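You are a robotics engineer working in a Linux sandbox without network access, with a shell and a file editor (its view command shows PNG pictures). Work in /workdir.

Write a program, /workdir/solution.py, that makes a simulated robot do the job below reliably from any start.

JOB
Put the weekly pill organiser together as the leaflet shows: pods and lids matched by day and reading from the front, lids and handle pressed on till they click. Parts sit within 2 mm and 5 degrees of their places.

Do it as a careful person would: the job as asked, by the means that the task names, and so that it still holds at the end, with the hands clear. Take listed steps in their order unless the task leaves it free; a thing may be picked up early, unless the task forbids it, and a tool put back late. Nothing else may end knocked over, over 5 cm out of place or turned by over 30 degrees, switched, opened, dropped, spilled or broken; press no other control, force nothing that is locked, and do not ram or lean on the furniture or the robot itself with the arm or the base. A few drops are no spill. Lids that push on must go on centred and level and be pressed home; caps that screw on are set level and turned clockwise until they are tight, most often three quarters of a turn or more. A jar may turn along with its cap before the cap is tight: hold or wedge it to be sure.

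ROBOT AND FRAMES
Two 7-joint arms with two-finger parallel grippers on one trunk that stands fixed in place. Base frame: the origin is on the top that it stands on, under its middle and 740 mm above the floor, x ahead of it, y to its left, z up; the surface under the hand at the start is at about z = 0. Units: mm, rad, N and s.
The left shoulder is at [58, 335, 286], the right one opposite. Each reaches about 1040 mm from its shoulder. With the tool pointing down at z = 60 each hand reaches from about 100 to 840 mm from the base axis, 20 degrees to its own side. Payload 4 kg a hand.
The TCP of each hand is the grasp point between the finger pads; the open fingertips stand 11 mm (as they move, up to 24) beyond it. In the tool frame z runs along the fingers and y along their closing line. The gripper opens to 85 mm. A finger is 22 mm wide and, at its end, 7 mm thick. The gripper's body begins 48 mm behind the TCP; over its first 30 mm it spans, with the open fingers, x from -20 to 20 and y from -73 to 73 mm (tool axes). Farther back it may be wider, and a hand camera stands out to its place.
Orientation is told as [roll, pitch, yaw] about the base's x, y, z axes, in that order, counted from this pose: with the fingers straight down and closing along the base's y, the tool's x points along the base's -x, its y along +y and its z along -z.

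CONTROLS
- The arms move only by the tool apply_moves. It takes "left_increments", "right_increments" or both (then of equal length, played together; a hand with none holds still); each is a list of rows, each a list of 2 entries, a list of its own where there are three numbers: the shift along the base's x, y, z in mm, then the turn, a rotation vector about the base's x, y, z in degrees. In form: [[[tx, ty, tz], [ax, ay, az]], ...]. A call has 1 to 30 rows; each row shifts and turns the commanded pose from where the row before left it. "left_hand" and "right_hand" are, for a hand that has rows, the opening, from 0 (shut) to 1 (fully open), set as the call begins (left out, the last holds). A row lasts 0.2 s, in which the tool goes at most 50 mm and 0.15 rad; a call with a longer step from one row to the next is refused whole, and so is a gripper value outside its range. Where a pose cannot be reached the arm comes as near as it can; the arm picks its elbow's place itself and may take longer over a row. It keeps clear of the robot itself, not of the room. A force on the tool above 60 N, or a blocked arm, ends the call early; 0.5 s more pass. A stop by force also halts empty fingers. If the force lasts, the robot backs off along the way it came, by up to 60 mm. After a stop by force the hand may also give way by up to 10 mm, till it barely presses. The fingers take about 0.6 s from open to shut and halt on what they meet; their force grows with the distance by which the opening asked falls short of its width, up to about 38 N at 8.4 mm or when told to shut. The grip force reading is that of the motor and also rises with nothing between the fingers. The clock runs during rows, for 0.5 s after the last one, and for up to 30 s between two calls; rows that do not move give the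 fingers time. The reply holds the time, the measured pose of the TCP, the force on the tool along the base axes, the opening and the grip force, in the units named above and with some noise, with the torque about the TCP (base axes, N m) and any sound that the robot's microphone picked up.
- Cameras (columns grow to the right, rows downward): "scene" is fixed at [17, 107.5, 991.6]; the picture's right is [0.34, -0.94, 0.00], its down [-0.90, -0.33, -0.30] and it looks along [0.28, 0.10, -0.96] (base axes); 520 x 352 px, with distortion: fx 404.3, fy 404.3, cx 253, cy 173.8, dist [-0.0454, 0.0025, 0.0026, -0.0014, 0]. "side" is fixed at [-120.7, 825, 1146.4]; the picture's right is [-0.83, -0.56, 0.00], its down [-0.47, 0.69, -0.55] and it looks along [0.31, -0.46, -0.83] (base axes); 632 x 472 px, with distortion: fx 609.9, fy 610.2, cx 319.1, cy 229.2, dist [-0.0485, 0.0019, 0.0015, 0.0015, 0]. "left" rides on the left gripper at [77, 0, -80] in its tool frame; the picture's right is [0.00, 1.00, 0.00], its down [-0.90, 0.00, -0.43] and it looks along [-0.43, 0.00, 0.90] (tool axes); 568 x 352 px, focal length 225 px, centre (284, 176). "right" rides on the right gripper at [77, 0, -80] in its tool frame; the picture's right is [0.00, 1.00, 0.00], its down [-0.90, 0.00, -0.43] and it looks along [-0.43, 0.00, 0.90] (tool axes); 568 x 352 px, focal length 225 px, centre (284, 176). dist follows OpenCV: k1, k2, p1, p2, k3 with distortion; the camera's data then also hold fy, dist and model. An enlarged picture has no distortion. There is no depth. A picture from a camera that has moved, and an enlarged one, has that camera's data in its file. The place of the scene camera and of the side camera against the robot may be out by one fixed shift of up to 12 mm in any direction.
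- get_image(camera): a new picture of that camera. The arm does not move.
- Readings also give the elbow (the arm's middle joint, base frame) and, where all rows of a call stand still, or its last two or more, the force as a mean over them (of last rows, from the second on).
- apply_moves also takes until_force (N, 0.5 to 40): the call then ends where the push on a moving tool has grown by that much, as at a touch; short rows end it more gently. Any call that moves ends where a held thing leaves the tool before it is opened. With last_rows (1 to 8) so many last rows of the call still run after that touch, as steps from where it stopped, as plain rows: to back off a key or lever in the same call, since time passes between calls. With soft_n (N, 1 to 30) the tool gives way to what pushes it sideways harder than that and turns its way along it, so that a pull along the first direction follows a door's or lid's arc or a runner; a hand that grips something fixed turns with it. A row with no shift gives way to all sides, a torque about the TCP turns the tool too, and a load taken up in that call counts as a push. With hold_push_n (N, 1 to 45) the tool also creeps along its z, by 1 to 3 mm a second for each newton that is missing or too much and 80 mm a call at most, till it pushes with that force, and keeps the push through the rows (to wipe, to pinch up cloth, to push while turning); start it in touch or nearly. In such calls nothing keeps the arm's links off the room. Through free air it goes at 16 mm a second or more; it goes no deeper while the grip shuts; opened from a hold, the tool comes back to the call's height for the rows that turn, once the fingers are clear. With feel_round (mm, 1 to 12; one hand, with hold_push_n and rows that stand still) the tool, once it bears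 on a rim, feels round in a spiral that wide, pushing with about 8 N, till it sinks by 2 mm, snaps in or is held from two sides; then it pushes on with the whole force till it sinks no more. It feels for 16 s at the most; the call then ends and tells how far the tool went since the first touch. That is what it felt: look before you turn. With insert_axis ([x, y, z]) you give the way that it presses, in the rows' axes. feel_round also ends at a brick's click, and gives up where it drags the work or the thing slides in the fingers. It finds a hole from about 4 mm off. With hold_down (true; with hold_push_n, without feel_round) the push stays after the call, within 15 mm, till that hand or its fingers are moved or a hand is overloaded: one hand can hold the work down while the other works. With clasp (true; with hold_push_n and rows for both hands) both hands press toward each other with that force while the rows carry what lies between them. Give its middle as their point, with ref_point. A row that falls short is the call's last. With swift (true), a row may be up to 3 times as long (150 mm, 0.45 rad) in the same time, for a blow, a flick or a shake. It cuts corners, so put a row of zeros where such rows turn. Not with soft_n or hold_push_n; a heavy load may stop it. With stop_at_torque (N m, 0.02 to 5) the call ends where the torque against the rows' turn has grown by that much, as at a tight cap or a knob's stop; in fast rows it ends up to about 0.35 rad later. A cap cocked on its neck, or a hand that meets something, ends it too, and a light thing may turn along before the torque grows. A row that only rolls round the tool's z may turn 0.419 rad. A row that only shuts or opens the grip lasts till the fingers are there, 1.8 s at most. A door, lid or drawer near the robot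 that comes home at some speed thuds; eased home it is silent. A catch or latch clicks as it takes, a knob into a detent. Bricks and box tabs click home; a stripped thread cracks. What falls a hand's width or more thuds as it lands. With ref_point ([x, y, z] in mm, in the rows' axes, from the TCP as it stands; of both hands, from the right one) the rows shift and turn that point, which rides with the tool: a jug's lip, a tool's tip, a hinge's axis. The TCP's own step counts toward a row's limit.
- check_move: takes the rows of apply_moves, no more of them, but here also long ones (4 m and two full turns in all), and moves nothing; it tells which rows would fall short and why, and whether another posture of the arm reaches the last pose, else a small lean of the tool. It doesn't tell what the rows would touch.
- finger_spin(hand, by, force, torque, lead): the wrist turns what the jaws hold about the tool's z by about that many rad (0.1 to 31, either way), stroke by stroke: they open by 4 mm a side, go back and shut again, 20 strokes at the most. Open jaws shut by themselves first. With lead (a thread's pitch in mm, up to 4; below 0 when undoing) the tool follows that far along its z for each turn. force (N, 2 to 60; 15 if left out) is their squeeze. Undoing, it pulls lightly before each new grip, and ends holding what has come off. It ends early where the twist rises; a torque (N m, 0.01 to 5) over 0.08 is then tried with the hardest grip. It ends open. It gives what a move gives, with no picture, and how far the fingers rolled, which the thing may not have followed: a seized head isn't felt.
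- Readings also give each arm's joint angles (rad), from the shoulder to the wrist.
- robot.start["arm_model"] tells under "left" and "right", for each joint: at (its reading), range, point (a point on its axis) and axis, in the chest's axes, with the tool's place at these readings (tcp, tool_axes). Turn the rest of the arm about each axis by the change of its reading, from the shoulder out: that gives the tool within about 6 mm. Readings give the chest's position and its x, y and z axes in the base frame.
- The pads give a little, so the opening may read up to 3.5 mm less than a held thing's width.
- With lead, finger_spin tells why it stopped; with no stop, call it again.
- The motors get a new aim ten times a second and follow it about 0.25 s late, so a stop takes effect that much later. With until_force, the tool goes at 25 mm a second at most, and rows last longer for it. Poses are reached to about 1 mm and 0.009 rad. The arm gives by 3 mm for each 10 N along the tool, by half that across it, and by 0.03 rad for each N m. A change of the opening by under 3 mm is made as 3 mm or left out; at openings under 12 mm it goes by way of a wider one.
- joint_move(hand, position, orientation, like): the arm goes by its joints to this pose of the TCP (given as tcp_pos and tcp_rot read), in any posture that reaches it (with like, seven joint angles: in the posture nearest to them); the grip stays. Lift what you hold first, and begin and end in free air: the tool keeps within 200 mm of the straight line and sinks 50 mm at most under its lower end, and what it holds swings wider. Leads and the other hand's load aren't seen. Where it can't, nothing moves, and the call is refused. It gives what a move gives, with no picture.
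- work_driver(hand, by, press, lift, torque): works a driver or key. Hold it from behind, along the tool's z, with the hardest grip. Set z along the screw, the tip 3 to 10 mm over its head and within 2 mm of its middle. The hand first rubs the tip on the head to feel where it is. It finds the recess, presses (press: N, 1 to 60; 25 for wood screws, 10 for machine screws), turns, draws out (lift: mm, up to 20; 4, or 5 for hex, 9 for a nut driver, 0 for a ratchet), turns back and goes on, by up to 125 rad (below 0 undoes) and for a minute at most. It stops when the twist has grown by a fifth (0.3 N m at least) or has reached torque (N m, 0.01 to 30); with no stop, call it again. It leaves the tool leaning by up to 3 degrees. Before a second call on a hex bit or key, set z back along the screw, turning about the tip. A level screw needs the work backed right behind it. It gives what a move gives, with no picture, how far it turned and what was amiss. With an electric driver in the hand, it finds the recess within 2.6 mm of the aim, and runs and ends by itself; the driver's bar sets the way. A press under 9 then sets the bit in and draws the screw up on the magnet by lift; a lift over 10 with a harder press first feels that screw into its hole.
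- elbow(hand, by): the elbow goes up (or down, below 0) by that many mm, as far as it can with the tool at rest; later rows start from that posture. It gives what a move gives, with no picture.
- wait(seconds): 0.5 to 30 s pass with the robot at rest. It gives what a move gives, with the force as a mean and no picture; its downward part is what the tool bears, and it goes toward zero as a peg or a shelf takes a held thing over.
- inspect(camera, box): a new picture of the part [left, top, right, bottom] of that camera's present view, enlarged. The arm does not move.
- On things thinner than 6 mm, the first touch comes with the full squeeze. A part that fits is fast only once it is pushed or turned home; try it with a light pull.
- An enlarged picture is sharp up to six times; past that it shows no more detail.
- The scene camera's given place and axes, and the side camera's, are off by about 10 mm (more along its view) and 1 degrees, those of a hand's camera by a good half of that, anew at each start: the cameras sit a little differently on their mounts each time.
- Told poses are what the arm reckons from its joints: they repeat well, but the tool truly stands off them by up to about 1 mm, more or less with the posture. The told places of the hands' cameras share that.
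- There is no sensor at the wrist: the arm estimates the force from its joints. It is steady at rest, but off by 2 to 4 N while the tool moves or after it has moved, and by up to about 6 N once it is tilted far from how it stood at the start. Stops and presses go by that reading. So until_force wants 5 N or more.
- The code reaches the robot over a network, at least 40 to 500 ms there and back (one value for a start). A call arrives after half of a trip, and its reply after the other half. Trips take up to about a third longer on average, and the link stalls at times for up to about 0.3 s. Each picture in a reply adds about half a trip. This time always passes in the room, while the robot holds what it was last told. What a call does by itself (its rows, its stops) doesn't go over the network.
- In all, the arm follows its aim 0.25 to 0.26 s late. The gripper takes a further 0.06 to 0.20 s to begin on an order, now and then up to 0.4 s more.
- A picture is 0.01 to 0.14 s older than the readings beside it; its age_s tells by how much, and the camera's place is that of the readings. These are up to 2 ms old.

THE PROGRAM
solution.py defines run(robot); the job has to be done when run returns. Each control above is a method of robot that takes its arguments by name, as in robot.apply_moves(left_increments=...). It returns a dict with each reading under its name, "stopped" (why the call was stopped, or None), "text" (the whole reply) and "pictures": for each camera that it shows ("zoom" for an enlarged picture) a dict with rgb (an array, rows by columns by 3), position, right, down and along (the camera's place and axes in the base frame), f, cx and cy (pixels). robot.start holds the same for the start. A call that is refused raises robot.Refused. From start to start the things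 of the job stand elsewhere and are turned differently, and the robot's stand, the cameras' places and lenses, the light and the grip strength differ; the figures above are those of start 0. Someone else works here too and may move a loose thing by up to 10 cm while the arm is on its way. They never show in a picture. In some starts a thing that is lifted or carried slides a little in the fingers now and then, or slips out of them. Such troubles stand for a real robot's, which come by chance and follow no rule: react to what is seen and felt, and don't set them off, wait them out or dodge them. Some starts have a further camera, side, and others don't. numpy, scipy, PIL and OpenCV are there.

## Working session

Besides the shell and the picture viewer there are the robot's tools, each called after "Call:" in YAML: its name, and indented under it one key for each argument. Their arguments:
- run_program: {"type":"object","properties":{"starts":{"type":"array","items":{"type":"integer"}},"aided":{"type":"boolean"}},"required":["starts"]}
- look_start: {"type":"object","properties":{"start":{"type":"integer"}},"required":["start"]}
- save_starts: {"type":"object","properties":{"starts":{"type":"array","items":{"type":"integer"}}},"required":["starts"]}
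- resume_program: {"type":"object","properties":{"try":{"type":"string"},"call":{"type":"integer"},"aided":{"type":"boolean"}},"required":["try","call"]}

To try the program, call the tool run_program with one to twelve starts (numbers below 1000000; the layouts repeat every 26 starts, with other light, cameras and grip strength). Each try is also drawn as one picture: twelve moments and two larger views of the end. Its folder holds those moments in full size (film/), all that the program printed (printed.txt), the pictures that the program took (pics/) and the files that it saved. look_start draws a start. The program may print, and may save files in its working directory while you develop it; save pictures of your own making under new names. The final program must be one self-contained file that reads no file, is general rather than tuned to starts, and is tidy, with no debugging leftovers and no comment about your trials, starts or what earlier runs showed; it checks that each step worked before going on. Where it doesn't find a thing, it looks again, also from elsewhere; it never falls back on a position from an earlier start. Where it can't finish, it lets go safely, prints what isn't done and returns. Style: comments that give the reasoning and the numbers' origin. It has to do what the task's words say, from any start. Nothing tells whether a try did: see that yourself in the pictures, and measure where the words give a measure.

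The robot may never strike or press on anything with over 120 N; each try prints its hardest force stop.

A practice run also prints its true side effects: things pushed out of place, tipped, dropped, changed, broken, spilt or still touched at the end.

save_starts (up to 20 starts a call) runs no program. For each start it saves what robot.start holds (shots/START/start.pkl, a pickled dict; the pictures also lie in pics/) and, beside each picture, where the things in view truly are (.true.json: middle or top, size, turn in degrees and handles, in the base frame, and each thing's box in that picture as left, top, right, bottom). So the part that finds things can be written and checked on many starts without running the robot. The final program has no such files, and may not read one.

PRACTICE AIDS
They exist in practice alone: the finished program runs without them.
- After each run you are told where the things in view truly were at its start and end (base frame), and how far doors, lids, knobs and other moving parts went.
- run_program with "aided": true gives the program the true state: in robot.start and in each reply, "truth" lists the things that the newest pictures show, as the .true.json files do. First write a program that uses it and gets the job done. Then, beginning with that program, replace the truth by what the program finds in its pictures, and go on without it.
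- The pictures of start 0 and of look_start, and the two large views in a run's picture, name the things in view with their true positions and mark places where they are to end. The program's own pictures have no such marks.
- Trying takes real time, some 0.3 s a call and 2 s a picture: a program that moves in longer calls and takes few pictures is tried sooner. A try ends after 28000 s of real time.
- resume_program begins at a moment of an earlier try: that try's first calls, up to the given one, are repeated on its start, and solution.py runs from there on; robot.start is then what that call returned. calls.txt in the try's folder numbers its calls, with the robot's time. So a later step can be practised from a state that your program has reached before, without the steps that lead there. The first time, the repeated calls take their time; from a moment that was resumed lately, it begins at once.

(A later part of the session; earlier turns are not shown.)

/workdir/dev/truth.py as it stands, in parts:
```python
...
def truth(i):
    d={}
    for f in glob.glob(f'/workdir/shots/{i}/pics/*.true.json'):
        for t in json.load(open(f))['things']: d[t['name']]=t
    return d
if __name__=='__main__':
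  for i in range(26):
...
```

View /workdir/runs/003_start0/film.png

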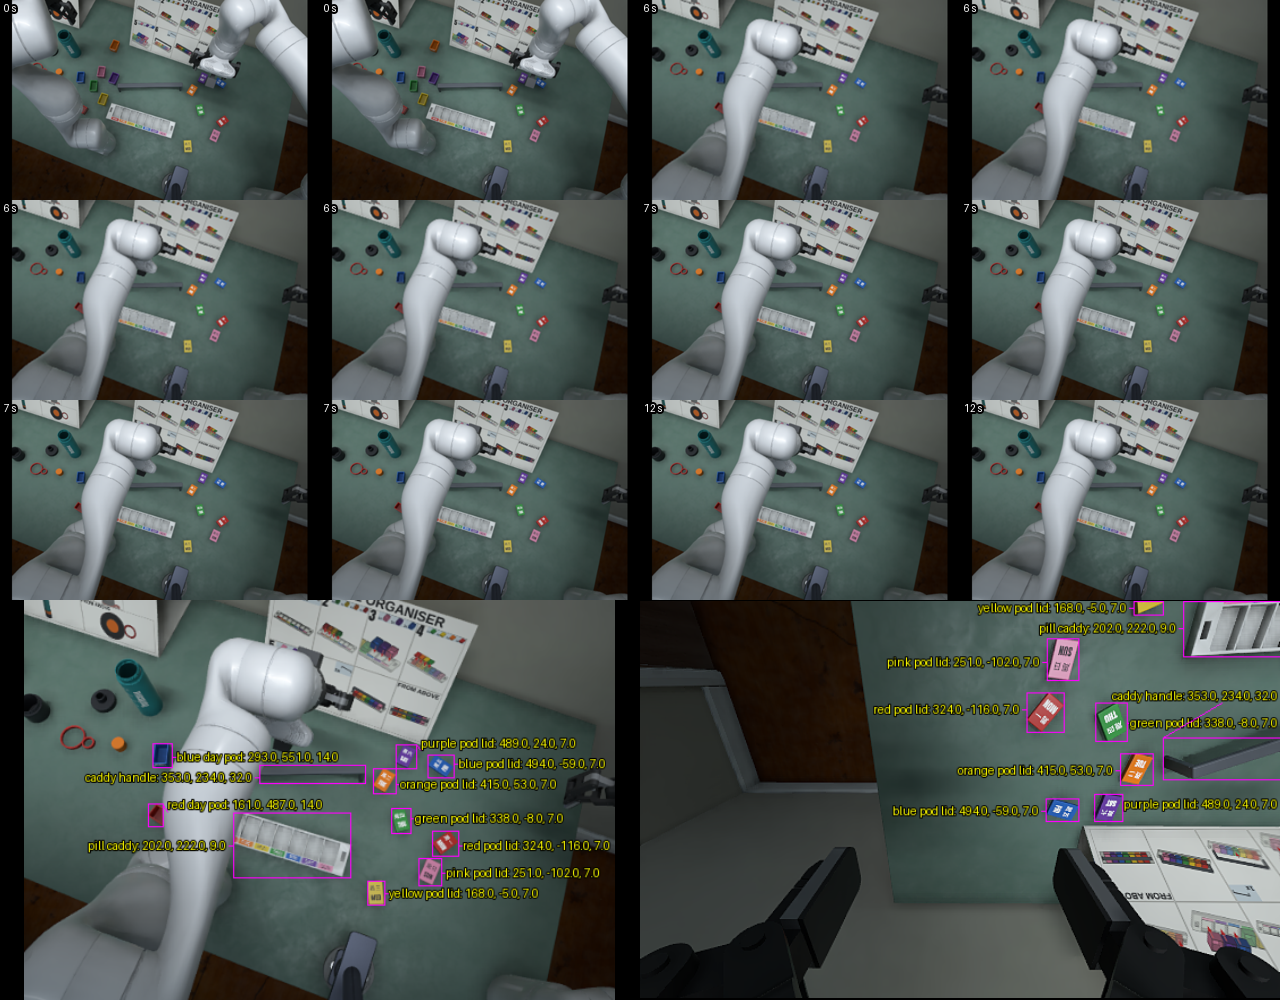

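```bash
cd /workdir; cat > dev/tile.py <<'E'
import sys,cv2,numpy as np
def tile(files,out,cols=2,rot=False,scale=1.0):
    ims=[cv2.imread(f) if isinstance(f,str) else f for f in files]
    if rot: ims=[i[::-1,::-1] for i in ims]
    ims=[cv2.resize(i,None,fx=scale,fy=scale,interpolation=cv2.INTER_CUBIC) for i in ims]
    h=max(i.shape[0] for i in ims); w=max(i.shape[1] for i in ims)
    rows=(len(ims)+cols-1)//cols
    o=np.zeros((rows*h,cols*w,3),np.uint8)
    for k,i in enumerate(ims):
        o[k//cols*h:k//cols*h+i.shape[0],k%cols*w:k%cols*w+i.shape[1]]=i
        if isinstance(files[k],str): cv2.putText(o,files[k].split('/')[-1][:-4],(k%cols*w+3,k//cols*h+14),0,0.45,(0,255,255),1)
    cv2.imwrite(out,o)
if __name__=='__main__':
    a=sys.argv
    tile(a[5:],a[1],int(a[2]),int(a[3]),float(a[4]))
E
P=runs/003_start0/pics; python3 dev/tile.py dev/a.png 2 1 1.6 $P/016_zoom.png $P/011_zoom.png $P/015_zoom.png $P/014_zoom.png $P/013_zoom.png $P/012_zoom.png;  python3 dev/tile.py dev/b.png 3 0 1 $P/00[6-9]_zoom.png $P/010_zoom.png
```

```text
(no output)
```

View /workdir/dev/a.png

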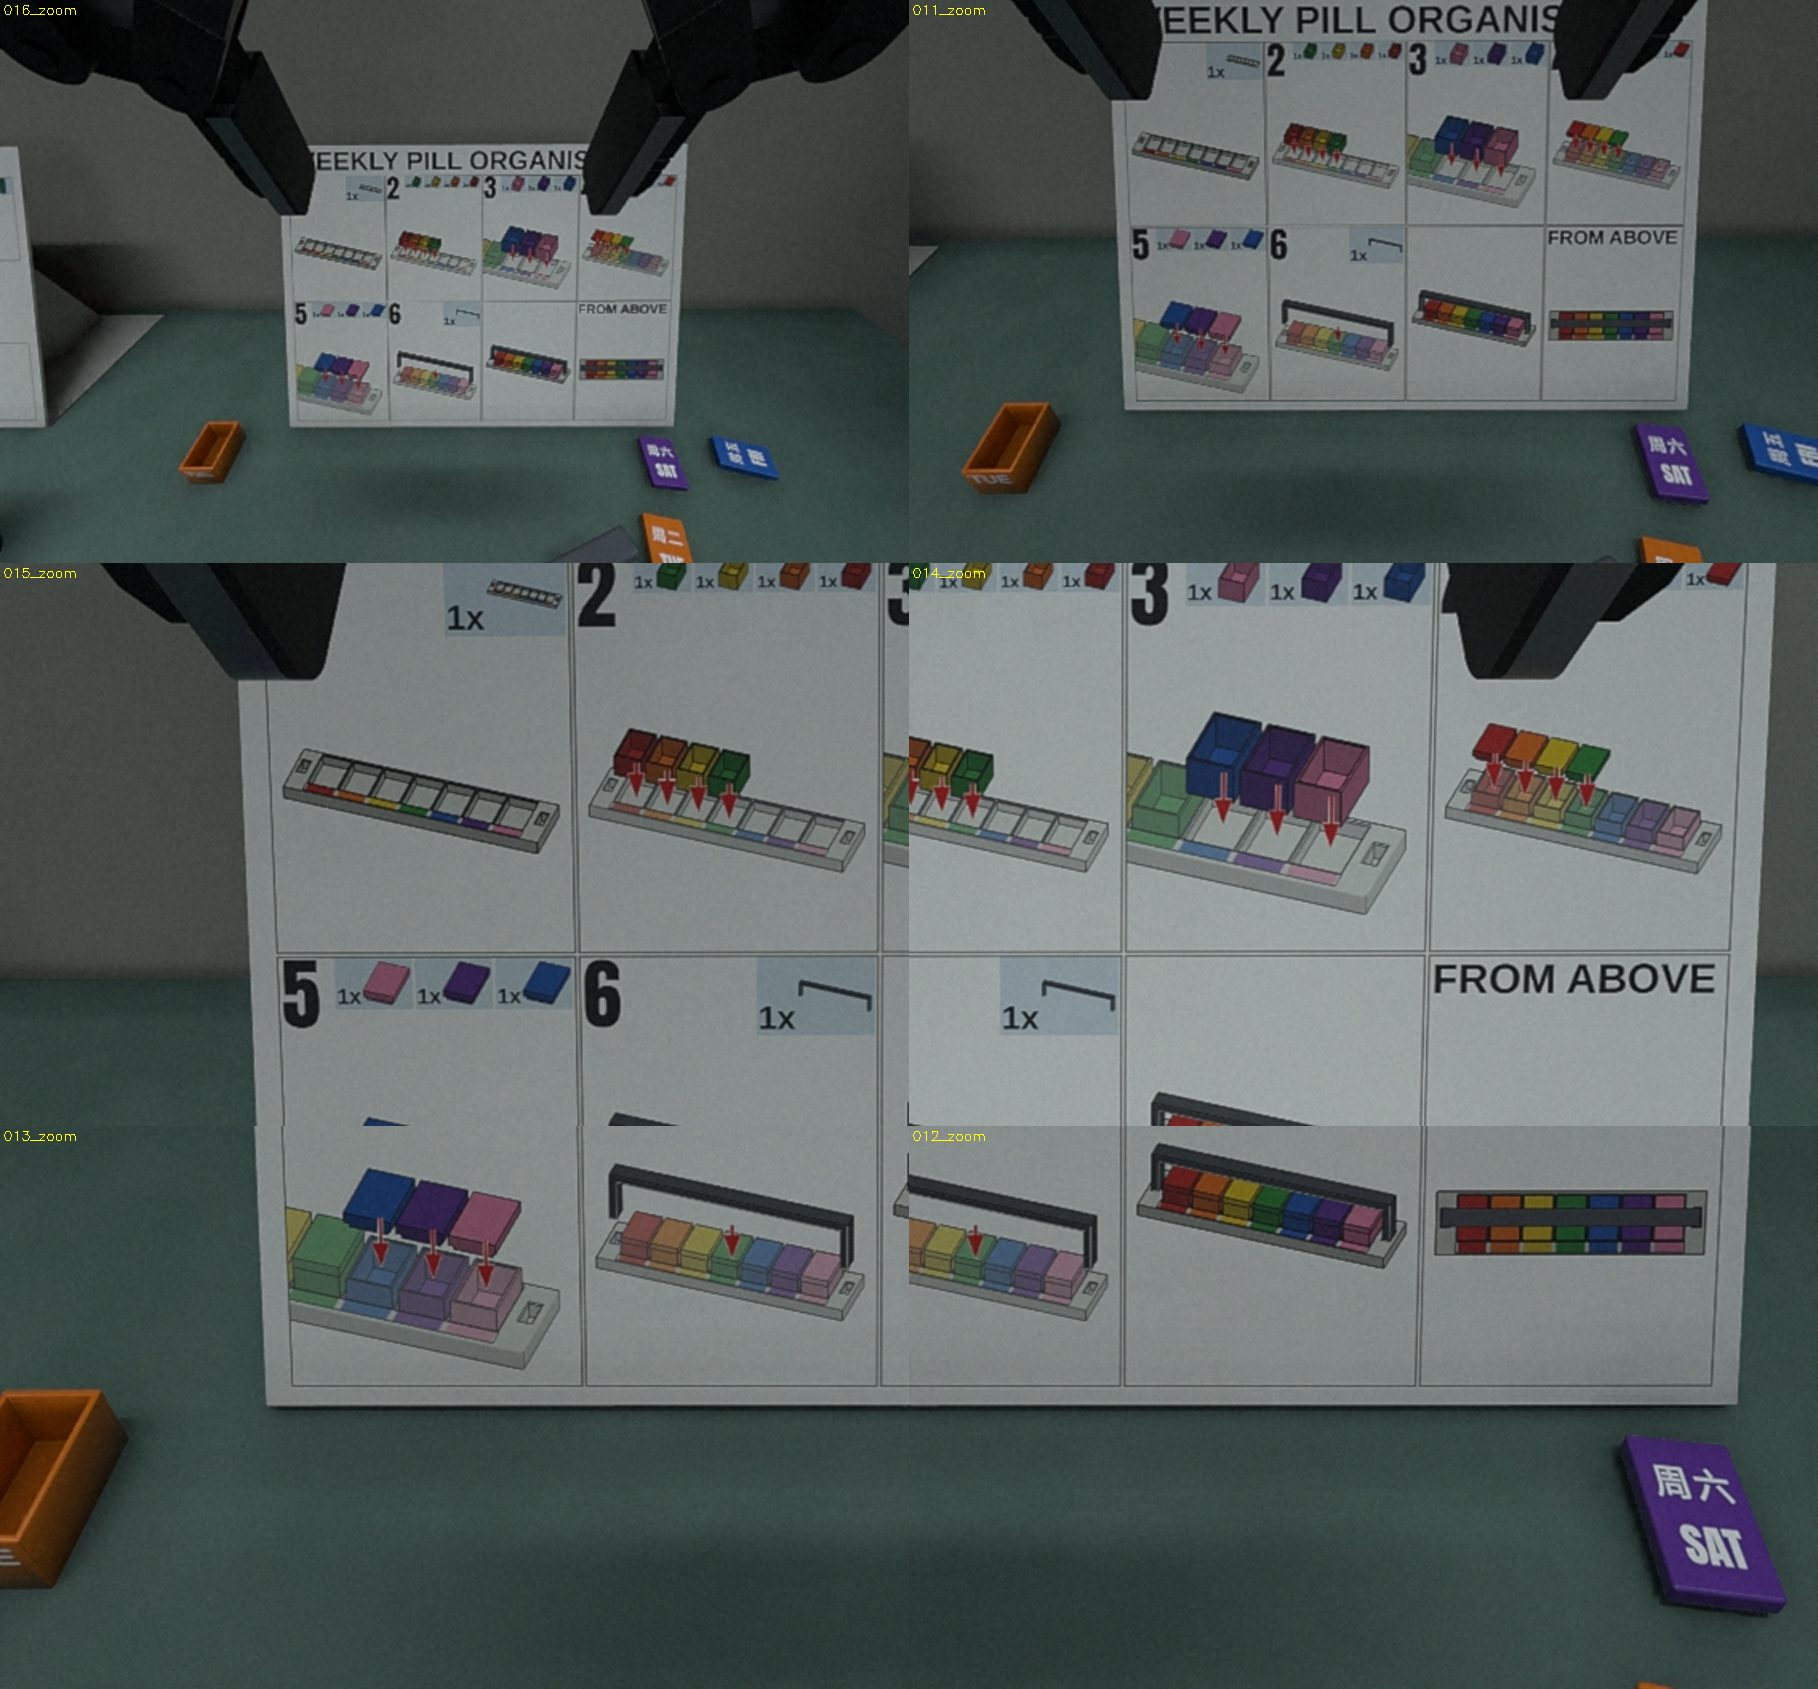

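View /workdir/dev/b.png

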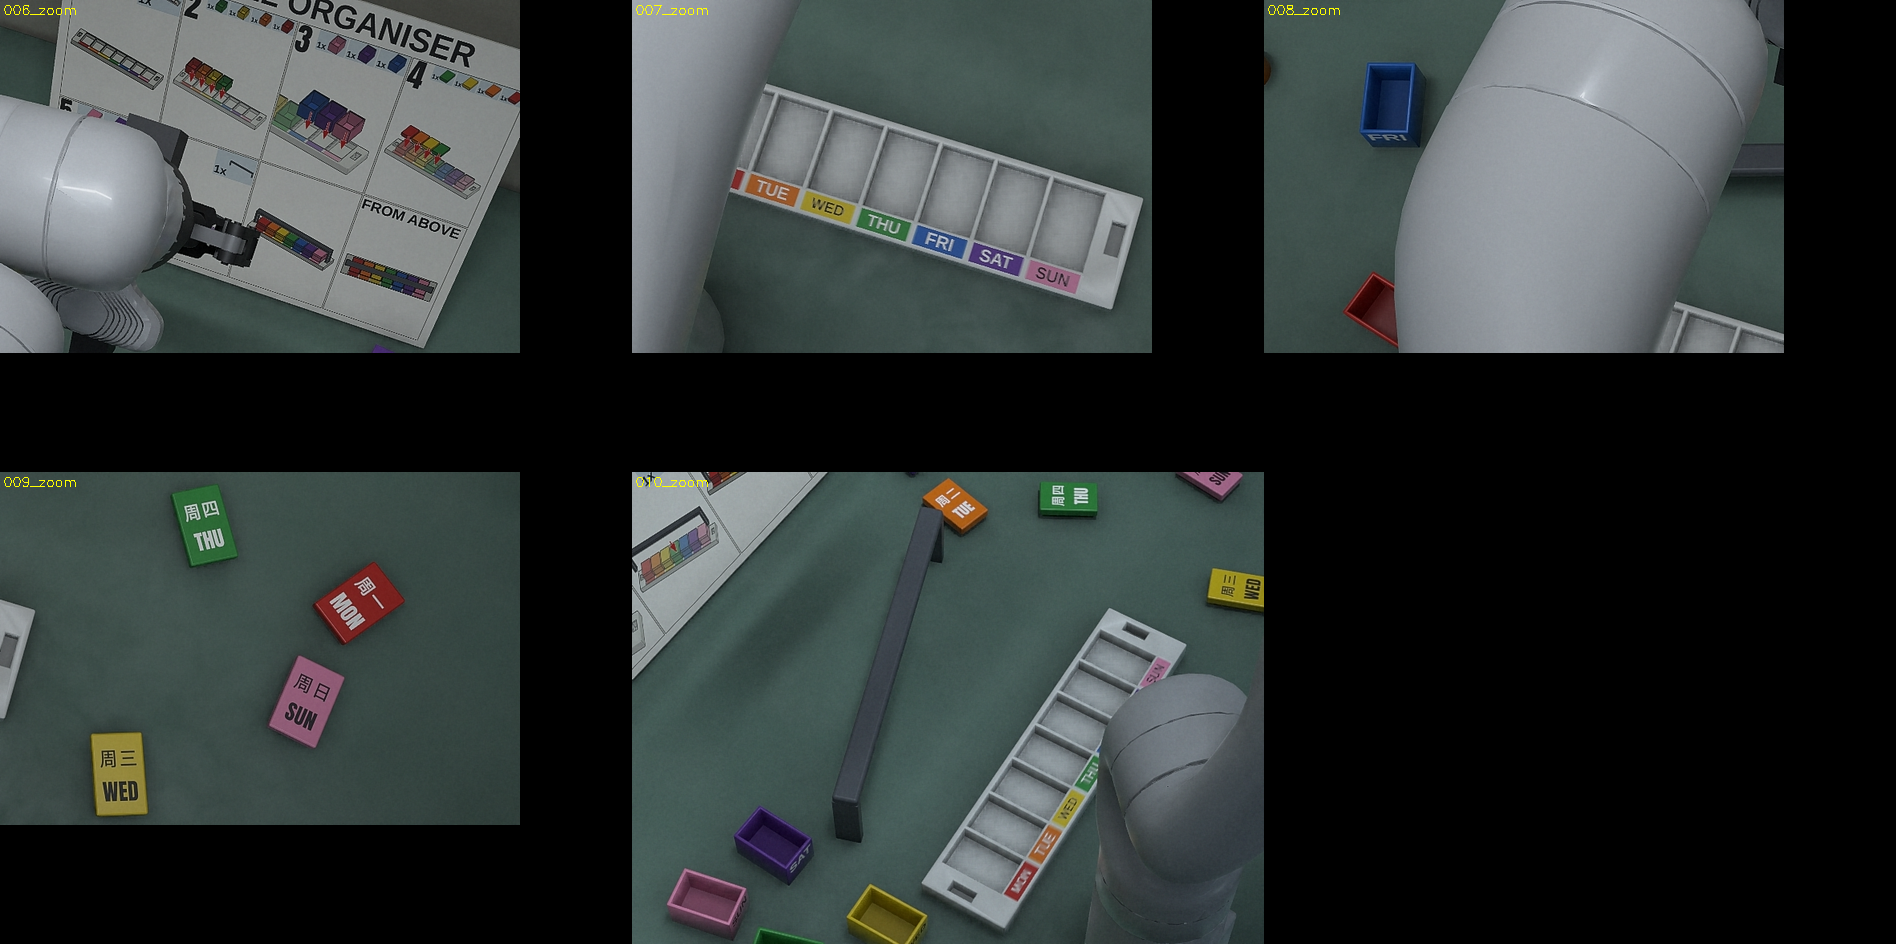

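```bash
cd /workdir; cat > dev/explib.py <<'E'
import numpy as np, cv2, pickle
from scipy.spatial.transform import Rotation as Rot
class X:
    def __init__(s,robot):
        s.robot=robot; s.r=robot.start; s.log=[]
        s.truth={t['name']:t for t in robot.start.get('truth') or []}
    def pose(s,h):
        return np.array(s.r[h+'_tcp_pos']), Rot.from_euler('xyz',s.r[h+'_tcp_rot'])
    def brief(s,h):
        r=s.r
        extra=[l for l in r['text'].split('\n') if not l.startswith(('left_','right_','chest','t:'))]
        print(r['t'],h,r[h+'_tcp_pos'],np.round(np.degrees(r[h+'_tcp_rot']),1),'F',r[h+'_force'],'w',r[h+'_width'],r[h+'_finger_force'],'q',r[h+'_joint angles'],r['stopped'],extra)
    def go(s,h,pos,yaw=0,tilt=(0,0),**k):
        p0,R0=s.pose(h)
        R1=Rot.from_euler('z',yaw,degrees=True)*Rot.from_euler('xy',tilt,degrees=True)
        d=np.array(pos)-p0; rv=(R1*R0.inv()).as_rotvec()
        n=int(max(np.linalg.norm(d)/45,np.linalg.norm(rv)/0.14))+1
        rows=[[list(d/n),list(np.degrees(rv)/n)]]*n+[[[0,0,0],[0,0,0]]]*2
        s.r=s.robot.apply_moves(**{h+'_increments':rows},**k)
        print('go',np.round(pos,1),yaw,tilt,end=' -> '); s.brief(h)
        return s.r
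    def pic(s,h,box=None,tag=''):
        r=s.robot.get_image(camera=h) if box is None else s.robot.inspect(camera=h,box=[int(b) for b in box])
        p=dict(list(r['pictures'].values())[0]); p['cam']=h; p['tag']=tag; p['reading']={k:v for k,v in s.r.items() if k not in('pictures','text')}; p['truth']=r.get('truth')
        p['keys']=list(r.keys())
        s.log.append(p); return p
    def zoom(s,h,pt,half,tag=''):
        p,R=s.pose(h); R=R.as_matrix()@np.diag([-1,1,-1.])
        c=p+R@[77,0,-80]; A=np.array([[0,1,0],[-.9026,0,-.4305],[-.4305,0,.9026]])@R.T
        q=A@(np.array(pt)-c); u=284+225*q[0]/q[2]; v=176+225*q[1]/q[2]; r=225*half/q[2]
        return s.pic(h,[max(0,u-r*1.5),max(0,v-r),min(568,u+r*1.5),min(352,v+r)],tag)
    def save(s,n): pickle.dump(s.log,open(n,'wb'))
E
cat dev/explib.py - > solution.py <<'E'
def run(robot):
    x=X(robot)
    x.go('right',[380,-330,300],-60)
    c=np.array([250,24,17.])
    def look(h,pt,yaw,dist,tilt=0):
        R=(Rot.from_euler('z',yaw,degrees=True)*Rot.from_euler('y',tilt,degrees=True)).as_matrix()@np.diag([-1,1,-1.])
        q=np.array([77,0,-80])+dist*np.array([-.30,0,.95])
        x.go(h,np.array(pt)-R@q,yaw,(0,tilt))
    for yaw in (0,60,120,180,240):
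        look('left',c,yaw,230); x.pic('left',tag='caddy')
    look('left',c,180,200,-20); x.pic('left',tag='caddy')
    look('left',c,90,230,-20); x.pic('left',tag='caddy')
    look('left',c,0,200,-25); x.pic('left',tag='caddy')
    for dy in (110,0,-110):
        look('left',c+[0,dy,0],0,150); x.pic('left',tag='caddy'); x.zoom('left',c+[0,dy,0],42,tag='caddy')
    x.go('left',[300,200,220],30)
    p=np.array(x.truth['green day pod']['centre'])
    look('left',p,30,170,-25); x.zoom('left',p,35,'pod')
    look('left',p,60,170,15); x.zoom('left',p,35,'pod')
    x.go('left',[300,250,250],30)
    p=np.array(x.truth['red pod lid']['centre'])
    look('right',p,-60,170,-25); x.zoom('right',p,35,'lid')
    look('right',p,-60,170,15); x.zoom('right',p,35,'lid')
    x.go('right',[400,-380,250],-180)
    x.go('right',[400,-420,200],-270)
    x.go('right',[400,-420,130],-270,(0,-60)); x.pic('right',tag='low'); x.zoom('right',p,25,'lid')
    for n in ('purple pod lid',): x.zoom('right',x.truth[n]['centre'],22,'lid')
    x.zoom('right',[399-135*.6,-34-135*.8,32],45,'handle');x.zoom('right',[399,-34,32],90,'handle')
    x.go('right',[400,-420,200],-270)
    for w in (1,.7,.58,.23,0):
        x.go('right',[400,-420,200],-270,right_hand=w); robot.wait(seconds=1); x.go('right',[400,-420,200],-270); x.pic('right',tag='fingers')
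    x.save('exp1.pkl')
E
```

```text
(no output)
```

Call:
run_program:
  starts: [16]
  aided: true

```text
start 16: the program ran to its end; ended at 81 s after 65 calls; force stops 0; side effects: none; picture: runs/004_start16/film.png
truly, at the start (base frame, mm): pill caddy middle [250.0, 24.0, 9.0], turned -90.0 degrees; red day pod middle [200.0, 292.0, 14.0], turned 146.0 degrees; orange day pod middle [405.0, 340.0, 14.0], turned -64.0 degrees; yellow day pod middle [140.0, 104.0, 14.0], turned -94.0 degrees; green day pod middle [308.0, 300.0, 14.0], turned -121.0 degrees; blue day pod middle [483.0, 263.0, 14.0], turned -115.0 degrees; purple day pod middle [389.0, 129.0, 14.0], turned -124.0 degrees; pink day pod middle [392.0, 262.0, 14.0], turned -85.0 degrees; red pod lid middle [331.0, -281.0, 7.0], turned -98.0 degrees; orange pod lid middle [420.0, -187.0, 7.0], turned -91.0 degrees; yellow pod lid middle [187.0, -173.0, 7.0], turned -89.0 degrees; green pod lid middle [303.0, -198.0, 7.0], turned -104.0 degrees; blue pod lid middle [514.0, -273.0, 7.0], turned 76.0 degrees; purple pod lid middle [430.0, -290.0, 7.0], turned -82.0 degrees; pink pod lid middle [127.0, -222.0, 7.0], turned -92.0 degrees; caddy handle middle [399.0, -34.0, 32.0], turned -127.0 degrees
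truly, at the end (base frame, mm): pill caddy middle [250.0, 24.0, 9.0], turned -90.0 degrees; red day pod middle [200.0, 292.0, 14.0], turned 146.0 degrees; orange day pod middle [405.0, 340.0, 14.0], turned -64.0 degrees; yellow day pod middle [140.0, 104.0, 14.0], turned -94.0 degrees; green day pod middle [308.0, 300.0, 14.0], turned -121.0 degrees; blue day pod middle [483.0, 263.0, 14.0], turned -115.0 degrees; purple day pod middle [389.0, 129.0, 14.0], turned -124.0 degrees; pink day pod middle [392.0, 262.0, 14.0], turned -85.0 degrees; red pod lid middle [331.0, -281.0, 7.0], turned -98.0 degrees; orange pod lid middle [420.0, -187.0, 7.0], turned -91.0 degrees; yellow pod lid middle [187.0, -173.0, 7.0], turned -89.0 degrees; green pod lid middle [303.0, -198.0, 7.0], turned -104.0 degrees; blue pod lid middle [514.0, -273.0, 7.0], turned 76.0 degrees; purple pod lid middle [430.0, -290.0, 7.0], turned -82.0 degrees; pink pod lid middle [127.0, -222.0, 7.0], turned -92.0 degrees; caddy handle middle [399.0, -34.0, 32.0], turned -127.0 degrees
ht joints allow a turn about the tool's z of: [1.745, -5.76]"]
go [ 400 -420  200] -270 (0, 0) -> 61.6 right [399.7, -420.5, 200.0] [-0.1 -0.3 90.1] F [-2.4, -0.3, 0.1] w 85.3 0.1 q [-0.449, 0.244, -0.216, 1.962, 0.056, 0.939, -1.365] None ["right joints allow a turn about the tool's z of: [1.745, -5.76]"]
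go [ 400 -420  200] -270 (0, 0) -> 64.4 right [399.6, -420.3, 200.0] [-0.2  0.2 90.2] F [-0.9, -0.7, 0.2] w 85.3 0.1 q [-0.44, 0.243, -0.216, 1.965, 0.066, 0.937, -1.377] None ["right joints allow a turn about the tool's z of: [1.745, -5.76]"]
go [ 400 -420  200] -270 (0, 0) -> 65.7 right [399.8, -420.3, 199.9] [ 0.4  0.2 89.7] F [-0.9, 0.4, -0.1] w 60.1 0.1 q [-0.435, 0.248, -0.213, 1.957, 0.07, 0.948, -1.389] None ["right joints allow a turn about the tool's z of: [1.745, -5.76]"]
go [ 400 -420  200] -270 (0, 0) -> 68.5 right [400.6, -419.5, 200.1] [-0.2 -0.3 90.2] F [-0.9, 0.2, 0.1] w 60.5 0.0 q [-0.443, 0.246, -0.216, 1.962, 0.058, 0.941, -1.368] None ["right joints allow a turn about the tool's z of: [1.745, -5.76]"]
go [ 400 -420  200] -270 (0, 0) -> 69.9 right [399.6, -420.4, 200.2] [-0.2 -0.3 90.2] F [-1.9, 0.5, -0.6] w 49.3 0.1 q [-0.447, 0.244, -0.216, 1.963, 0.056, 0.939, -1.363] None ["right joints allow a turn about the tool's z of: [1.745, -5.76]"]
go [ 400 -420  200] -270 (0, 0) -> 72.7 right [399.7, -420.0, 200.2] [ 0.3  0.2 89.7] F [-1.2, 1.0, 0.0] w 49.3 0.0 q [-0.433, 0.248, -0.213, 1.957, 0.07, 0.948, -1.391] None ["right joints allow a turn about the tool's z of: [1.745, -5.76]"]
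go [ 400 -420  200] -270 (0, 0) -> 74.1 right [400.1, -419.9, 200.0] [ 0.   0.2 90.1] F [0.1, 0.2, 0.8] w 19.1 0.1 q [-0.436, 0.246, -0.215, 1.962, 0.068, 0.941, -1.382] None ["right joints allow a turn about the tool's z of: [1.745, -5.76]"]
go [ 400 -420  200] -270 (0, 0) -> 76.9 right [400.1, -419.9, 199.9] [ 0.   0.2 90.1] F [0.1, 0.2, 0.8] w 19.1 0.0 q [-0.436, 0.246, -0.215, 1.962, 0.068, 0.941, -1.382] None ["right joints allow a turn about the tool's z of: [1.745, -5.76]"]
go [ 400 -420  200] -270 (0, 0) -> 78.2 right [400.1, -420.0, 199.8] [ 0.  -0.3 90.1] F [-1.0, 0.1, 0.3] w 0.0 28.8 q [-0.443, 0.248, -0.215, 1.96, 0.058, 0.942, -1.368] None ["right joints allow a turn about the tool's z of: [1.745, -5.76]"]
go [ 400 -420  200] -270 (0, 0) -> 81.0 right [400.1, -420.0, 199.9] [ 0.  -0.3 90.1] F [-1.0, 0.2, 0.2] w 0.0 28.2 q [-0.443, 0.248, -0.215, 1.96, 0.058, 0.942, -1.368] None ["right joints allow a turn about the tool's z of: [1.745, -5.76]"]
```

```bash
cd /workdir; ls runs/004_start16 . ; sed 's/\["[lr].*//' runs/004_start16/printed.txt | head -22; P=runs/004_start16/pics; python3 dev/tile.py dev/a.png 3 0 1 $(ls $P/*.png | grep -v /000_ | head -15); python3 dev/tile.py dev/b.png 3 0 1 $(ls $P/*.png | grep -v /000_ | tail -n +16)
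```

```text
.:
dev
pics
runs
shots
solution.py
start0

runs/004_start16:
calls.txt
exp1.pkl
film
film.png
pics
printed.txt
solution.py
go [ 380 -330  300] -60 (0, 0) -> 2.6 right [380.5, -329.8, 300.2] [  0.   -0.1 -60.1] F [-0.7, 0.3, 0.2] w 85.3 0.1 q [-0.796, 0.106, -0.866, 1.812, 0.087, 1.262, 1.998] None 
go [258.   24.  155.5] 0 (0, 0) -> 4.8 left [257.7, 24.4, 155.8] [0.1 0.  0.1] F [0.9, -0.3, -0.9] w 85.3 0.1 q [0.529, 0.408, -0.614, 1.988, 0.312, 0.841, 1.826] None 
go [254.   30.9 155.5] 60 (0, 0) -> 7.7 left [253.7, 30.7, 155.7] [ 0.   0.2 59.8] F [0.0, 1.3, -1.5] w 85.3 0.0 q [0.703, 0.347, -0.367, 2.019, 0.168, 0.801, 0.93] None 
go [246.   30.9 155.5] 120 (0, 0) -> 10.5 left [245.9, 30.5, 156.0] [ 0.0e+00 -1.0e-01  1.2e+02] F [-1.5, 1.2, 0.4] w 85.3 0.0 q [0.906, 0.318, -0.134, 2.033, 0.059, 0.796, -0.026] None 
go [242.   24.  155.5] 180 (0, 0) -> 13.2 left [242.2, 24.3, 155.0] [  -0.2   -0.3 -179.8] F [0.4, 2.7, 0.1] w 85.3 0.0 q [1.131, 0.321, 0.133, 2.03, -0.061, 0.799, -0.967] None 
go [246.   17.1 155.5] 240 (0, 0) -> 16.0 left [246.1, 16.8, 155.6] [ 2.000e-01  1.000e-01 -1.203e+02] F [-2.8, -0.9, 2.1] w 85.3 0.0 q [1.318, 0.34, 0.363, 2.016, -0.159, 0.81, -1.904] None 
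go [271.6  24.  126.2] 180 (0, -20) -> 18.8 left [271.7, 24.6, 126.6] [   0.   -20.  -179.8] F [-3.0, 0.1, -0.3] w 85.3 0.1 q [0.791, 0.555, 0.04, 1.819, -0.298, 1.047, -0.571] None 
go [250.  -15.9 149.9] 90 (0, -20) -> 22.3 left [250.2, -17.0, 148.7] [  0.  -19.8  89.9] F [0.6, -1.6, -0.7] w 85.3 0.0 q [1.011, 0.627, -0.251, 1.609, 0.269, 1.265, 0.206] None 
go [218.9  24.  123.9] 0 (0, -25) -> 25.8 left [218.2, 24.2, 123.4] [ -0.1 -25.   -0.3] F [2.2, -0.7, 2.7] w 85.3 0.1 q [1.105, 0.421, -0.478, 2.246, 0.983, 0.78, 0.787] None 
go [282.  134.   79.5] 0 (0, 0) -> 28.1 left [282.5, 133.1, 79.6] [ 0.  -0.1  0.1] F [0.9, -1.4, 0.9] w 85.3 0.1 q [0.202, 0.503, -0.682, 2.286, 0.632, 0.541, 1.758] None 
go [282.   24.   79.5] 0 (0, 0) -> 30.0 left [282.1, 24.5, 79.8] [ 0.  -0.1  0. ] F [-1.2, 1.5, 0.9] w 85.3 0.0 q [0.482, 0.616, -0.648, 2.035, 0.59, 0.681, 1.625] None 
go [282.  -86.   79.5] 0 (0, 0) -> 31.9 left [282.1, -86.0, 79.3] [0.2 0.1 0.1] F [0.3, 0.9, -0.1] w 85.3 0.1 q [0.682, 0.766, -0.635, 1.712, 0.572, 0.862, 1.569] None 
go [300 200 220] 30 (0, 0) -> 35.0 left [299.7, 200.2, 220.1] [ 0.  -0.1 30.2] F [0.3, -0.1, 0.3] w 85.3 0.0 q [-0.216, 0.065, -0.737, 2.121, 0.054, 0.972, 2.063] None 
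go [298.6 294.6  98.9] 30 (0, -25) -> 36.8 left [299.1, 268.0, 133.8] [  0.1 -17.8  30. ] F [1.2, -1.0, -0.3] w 85.3 0.0 q [0.038, 0.141, -0.618, 2.527, 0.81, 0.52, 1.253] None ['left hand out of reach, approached as far as the arm can: row 3 (row 3: joint 4 at its end (1 is at the shoulder); short by 5.0 mm and 0.017 rad)', "left joints allow a turn about the tool's z of: [2.793, -4.363]"]
go [331.1 340.   86. ] 60 (0, 15) -> 39.2 left [331.4, 340.3, 85.2] [-0.2 15.3 59.8] F [-0.3, 1.2, 0.3] w 85.3 0.1 q [-0.815, 0.585, -0.759, 2.213, 0.284, 0.667, 1.97] None 
go [300 250 250] 30 (0, 0) -> 41.4 left [299.0, 248.6, 249.8] [ 0.  -0.4 30.2] F [-0.8, 0.5, 0.2] w 85.3 0.1 q [-0.88, -0.099, -1.089, 2.094, -0.094, 1.091, 2.45] None 
go [ 325.6 -271.6   91.9] -60 (0, -25) -> 44.1 right [325.0, -271.9, 92.1] [  0.1 -24.7 -59.9] F [-1.8, 0.3, -0.4] w 85.3 0.2 q [0.511, 0.422, -0.241, 2.417, 0.962, 0.649, 0.483] None 
go [ 354.1 -321.    79. ] -60 (0, 15) -> 46.6 right [354.5, -320.6, 78.9] [  0.2  14.7 -59.6] F [-1.3, 1.1, 0.7] w 85.3 0.0 q [-0.824, 0.702, -0.925, 2.164, 0.499, 0.71, 1.681] None 
go [ 400 -380  250] -180 (0, 0) -> 50.9 right [398.9, -379.8, 250.2] [-2.000e-01  1.000e-01  1.796e+02] F [-1.6, 0.5, -1.7] w 85.3 0.0 q [-0.611, 0.185, -0.536, 1.88, 0.101, 1.103, 0.03] None 
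go [ 400 -420  200] -270 (0, 0) -> 54.3 right [400.0, -419.2, 199.5] [-0.1 -0.2 89.9] F [-0.7, 1.2, -0.8] w 85.3 0.1 q [-0.478, 0.25, -0.26, 1.962, 0.073, 0.939, -1.389] None 
go [ 400 -420  130] -270 (0, -60) -> 56.9 right [400.4, -420.1, 130.3] [ -0.2 -59.8  90.5] F [-0.9, 0.5, 0.5] w 85.3 0.0 q [-1.047, 0.934, -0.38, 1.679, -0.438, 1.351, -0.597] None 
go [ 400 -420  200] -270 (0, 0) -> 60.4 right [400.9, -419.7, 199.6] [-0.1  0.1 89.7] F [-1.8, 1.5, -0.9] w 85.3 0.1 q [-0.436, 0.246, -0.215, 1.962, 0.066, 0.937, -1.388] None 
```

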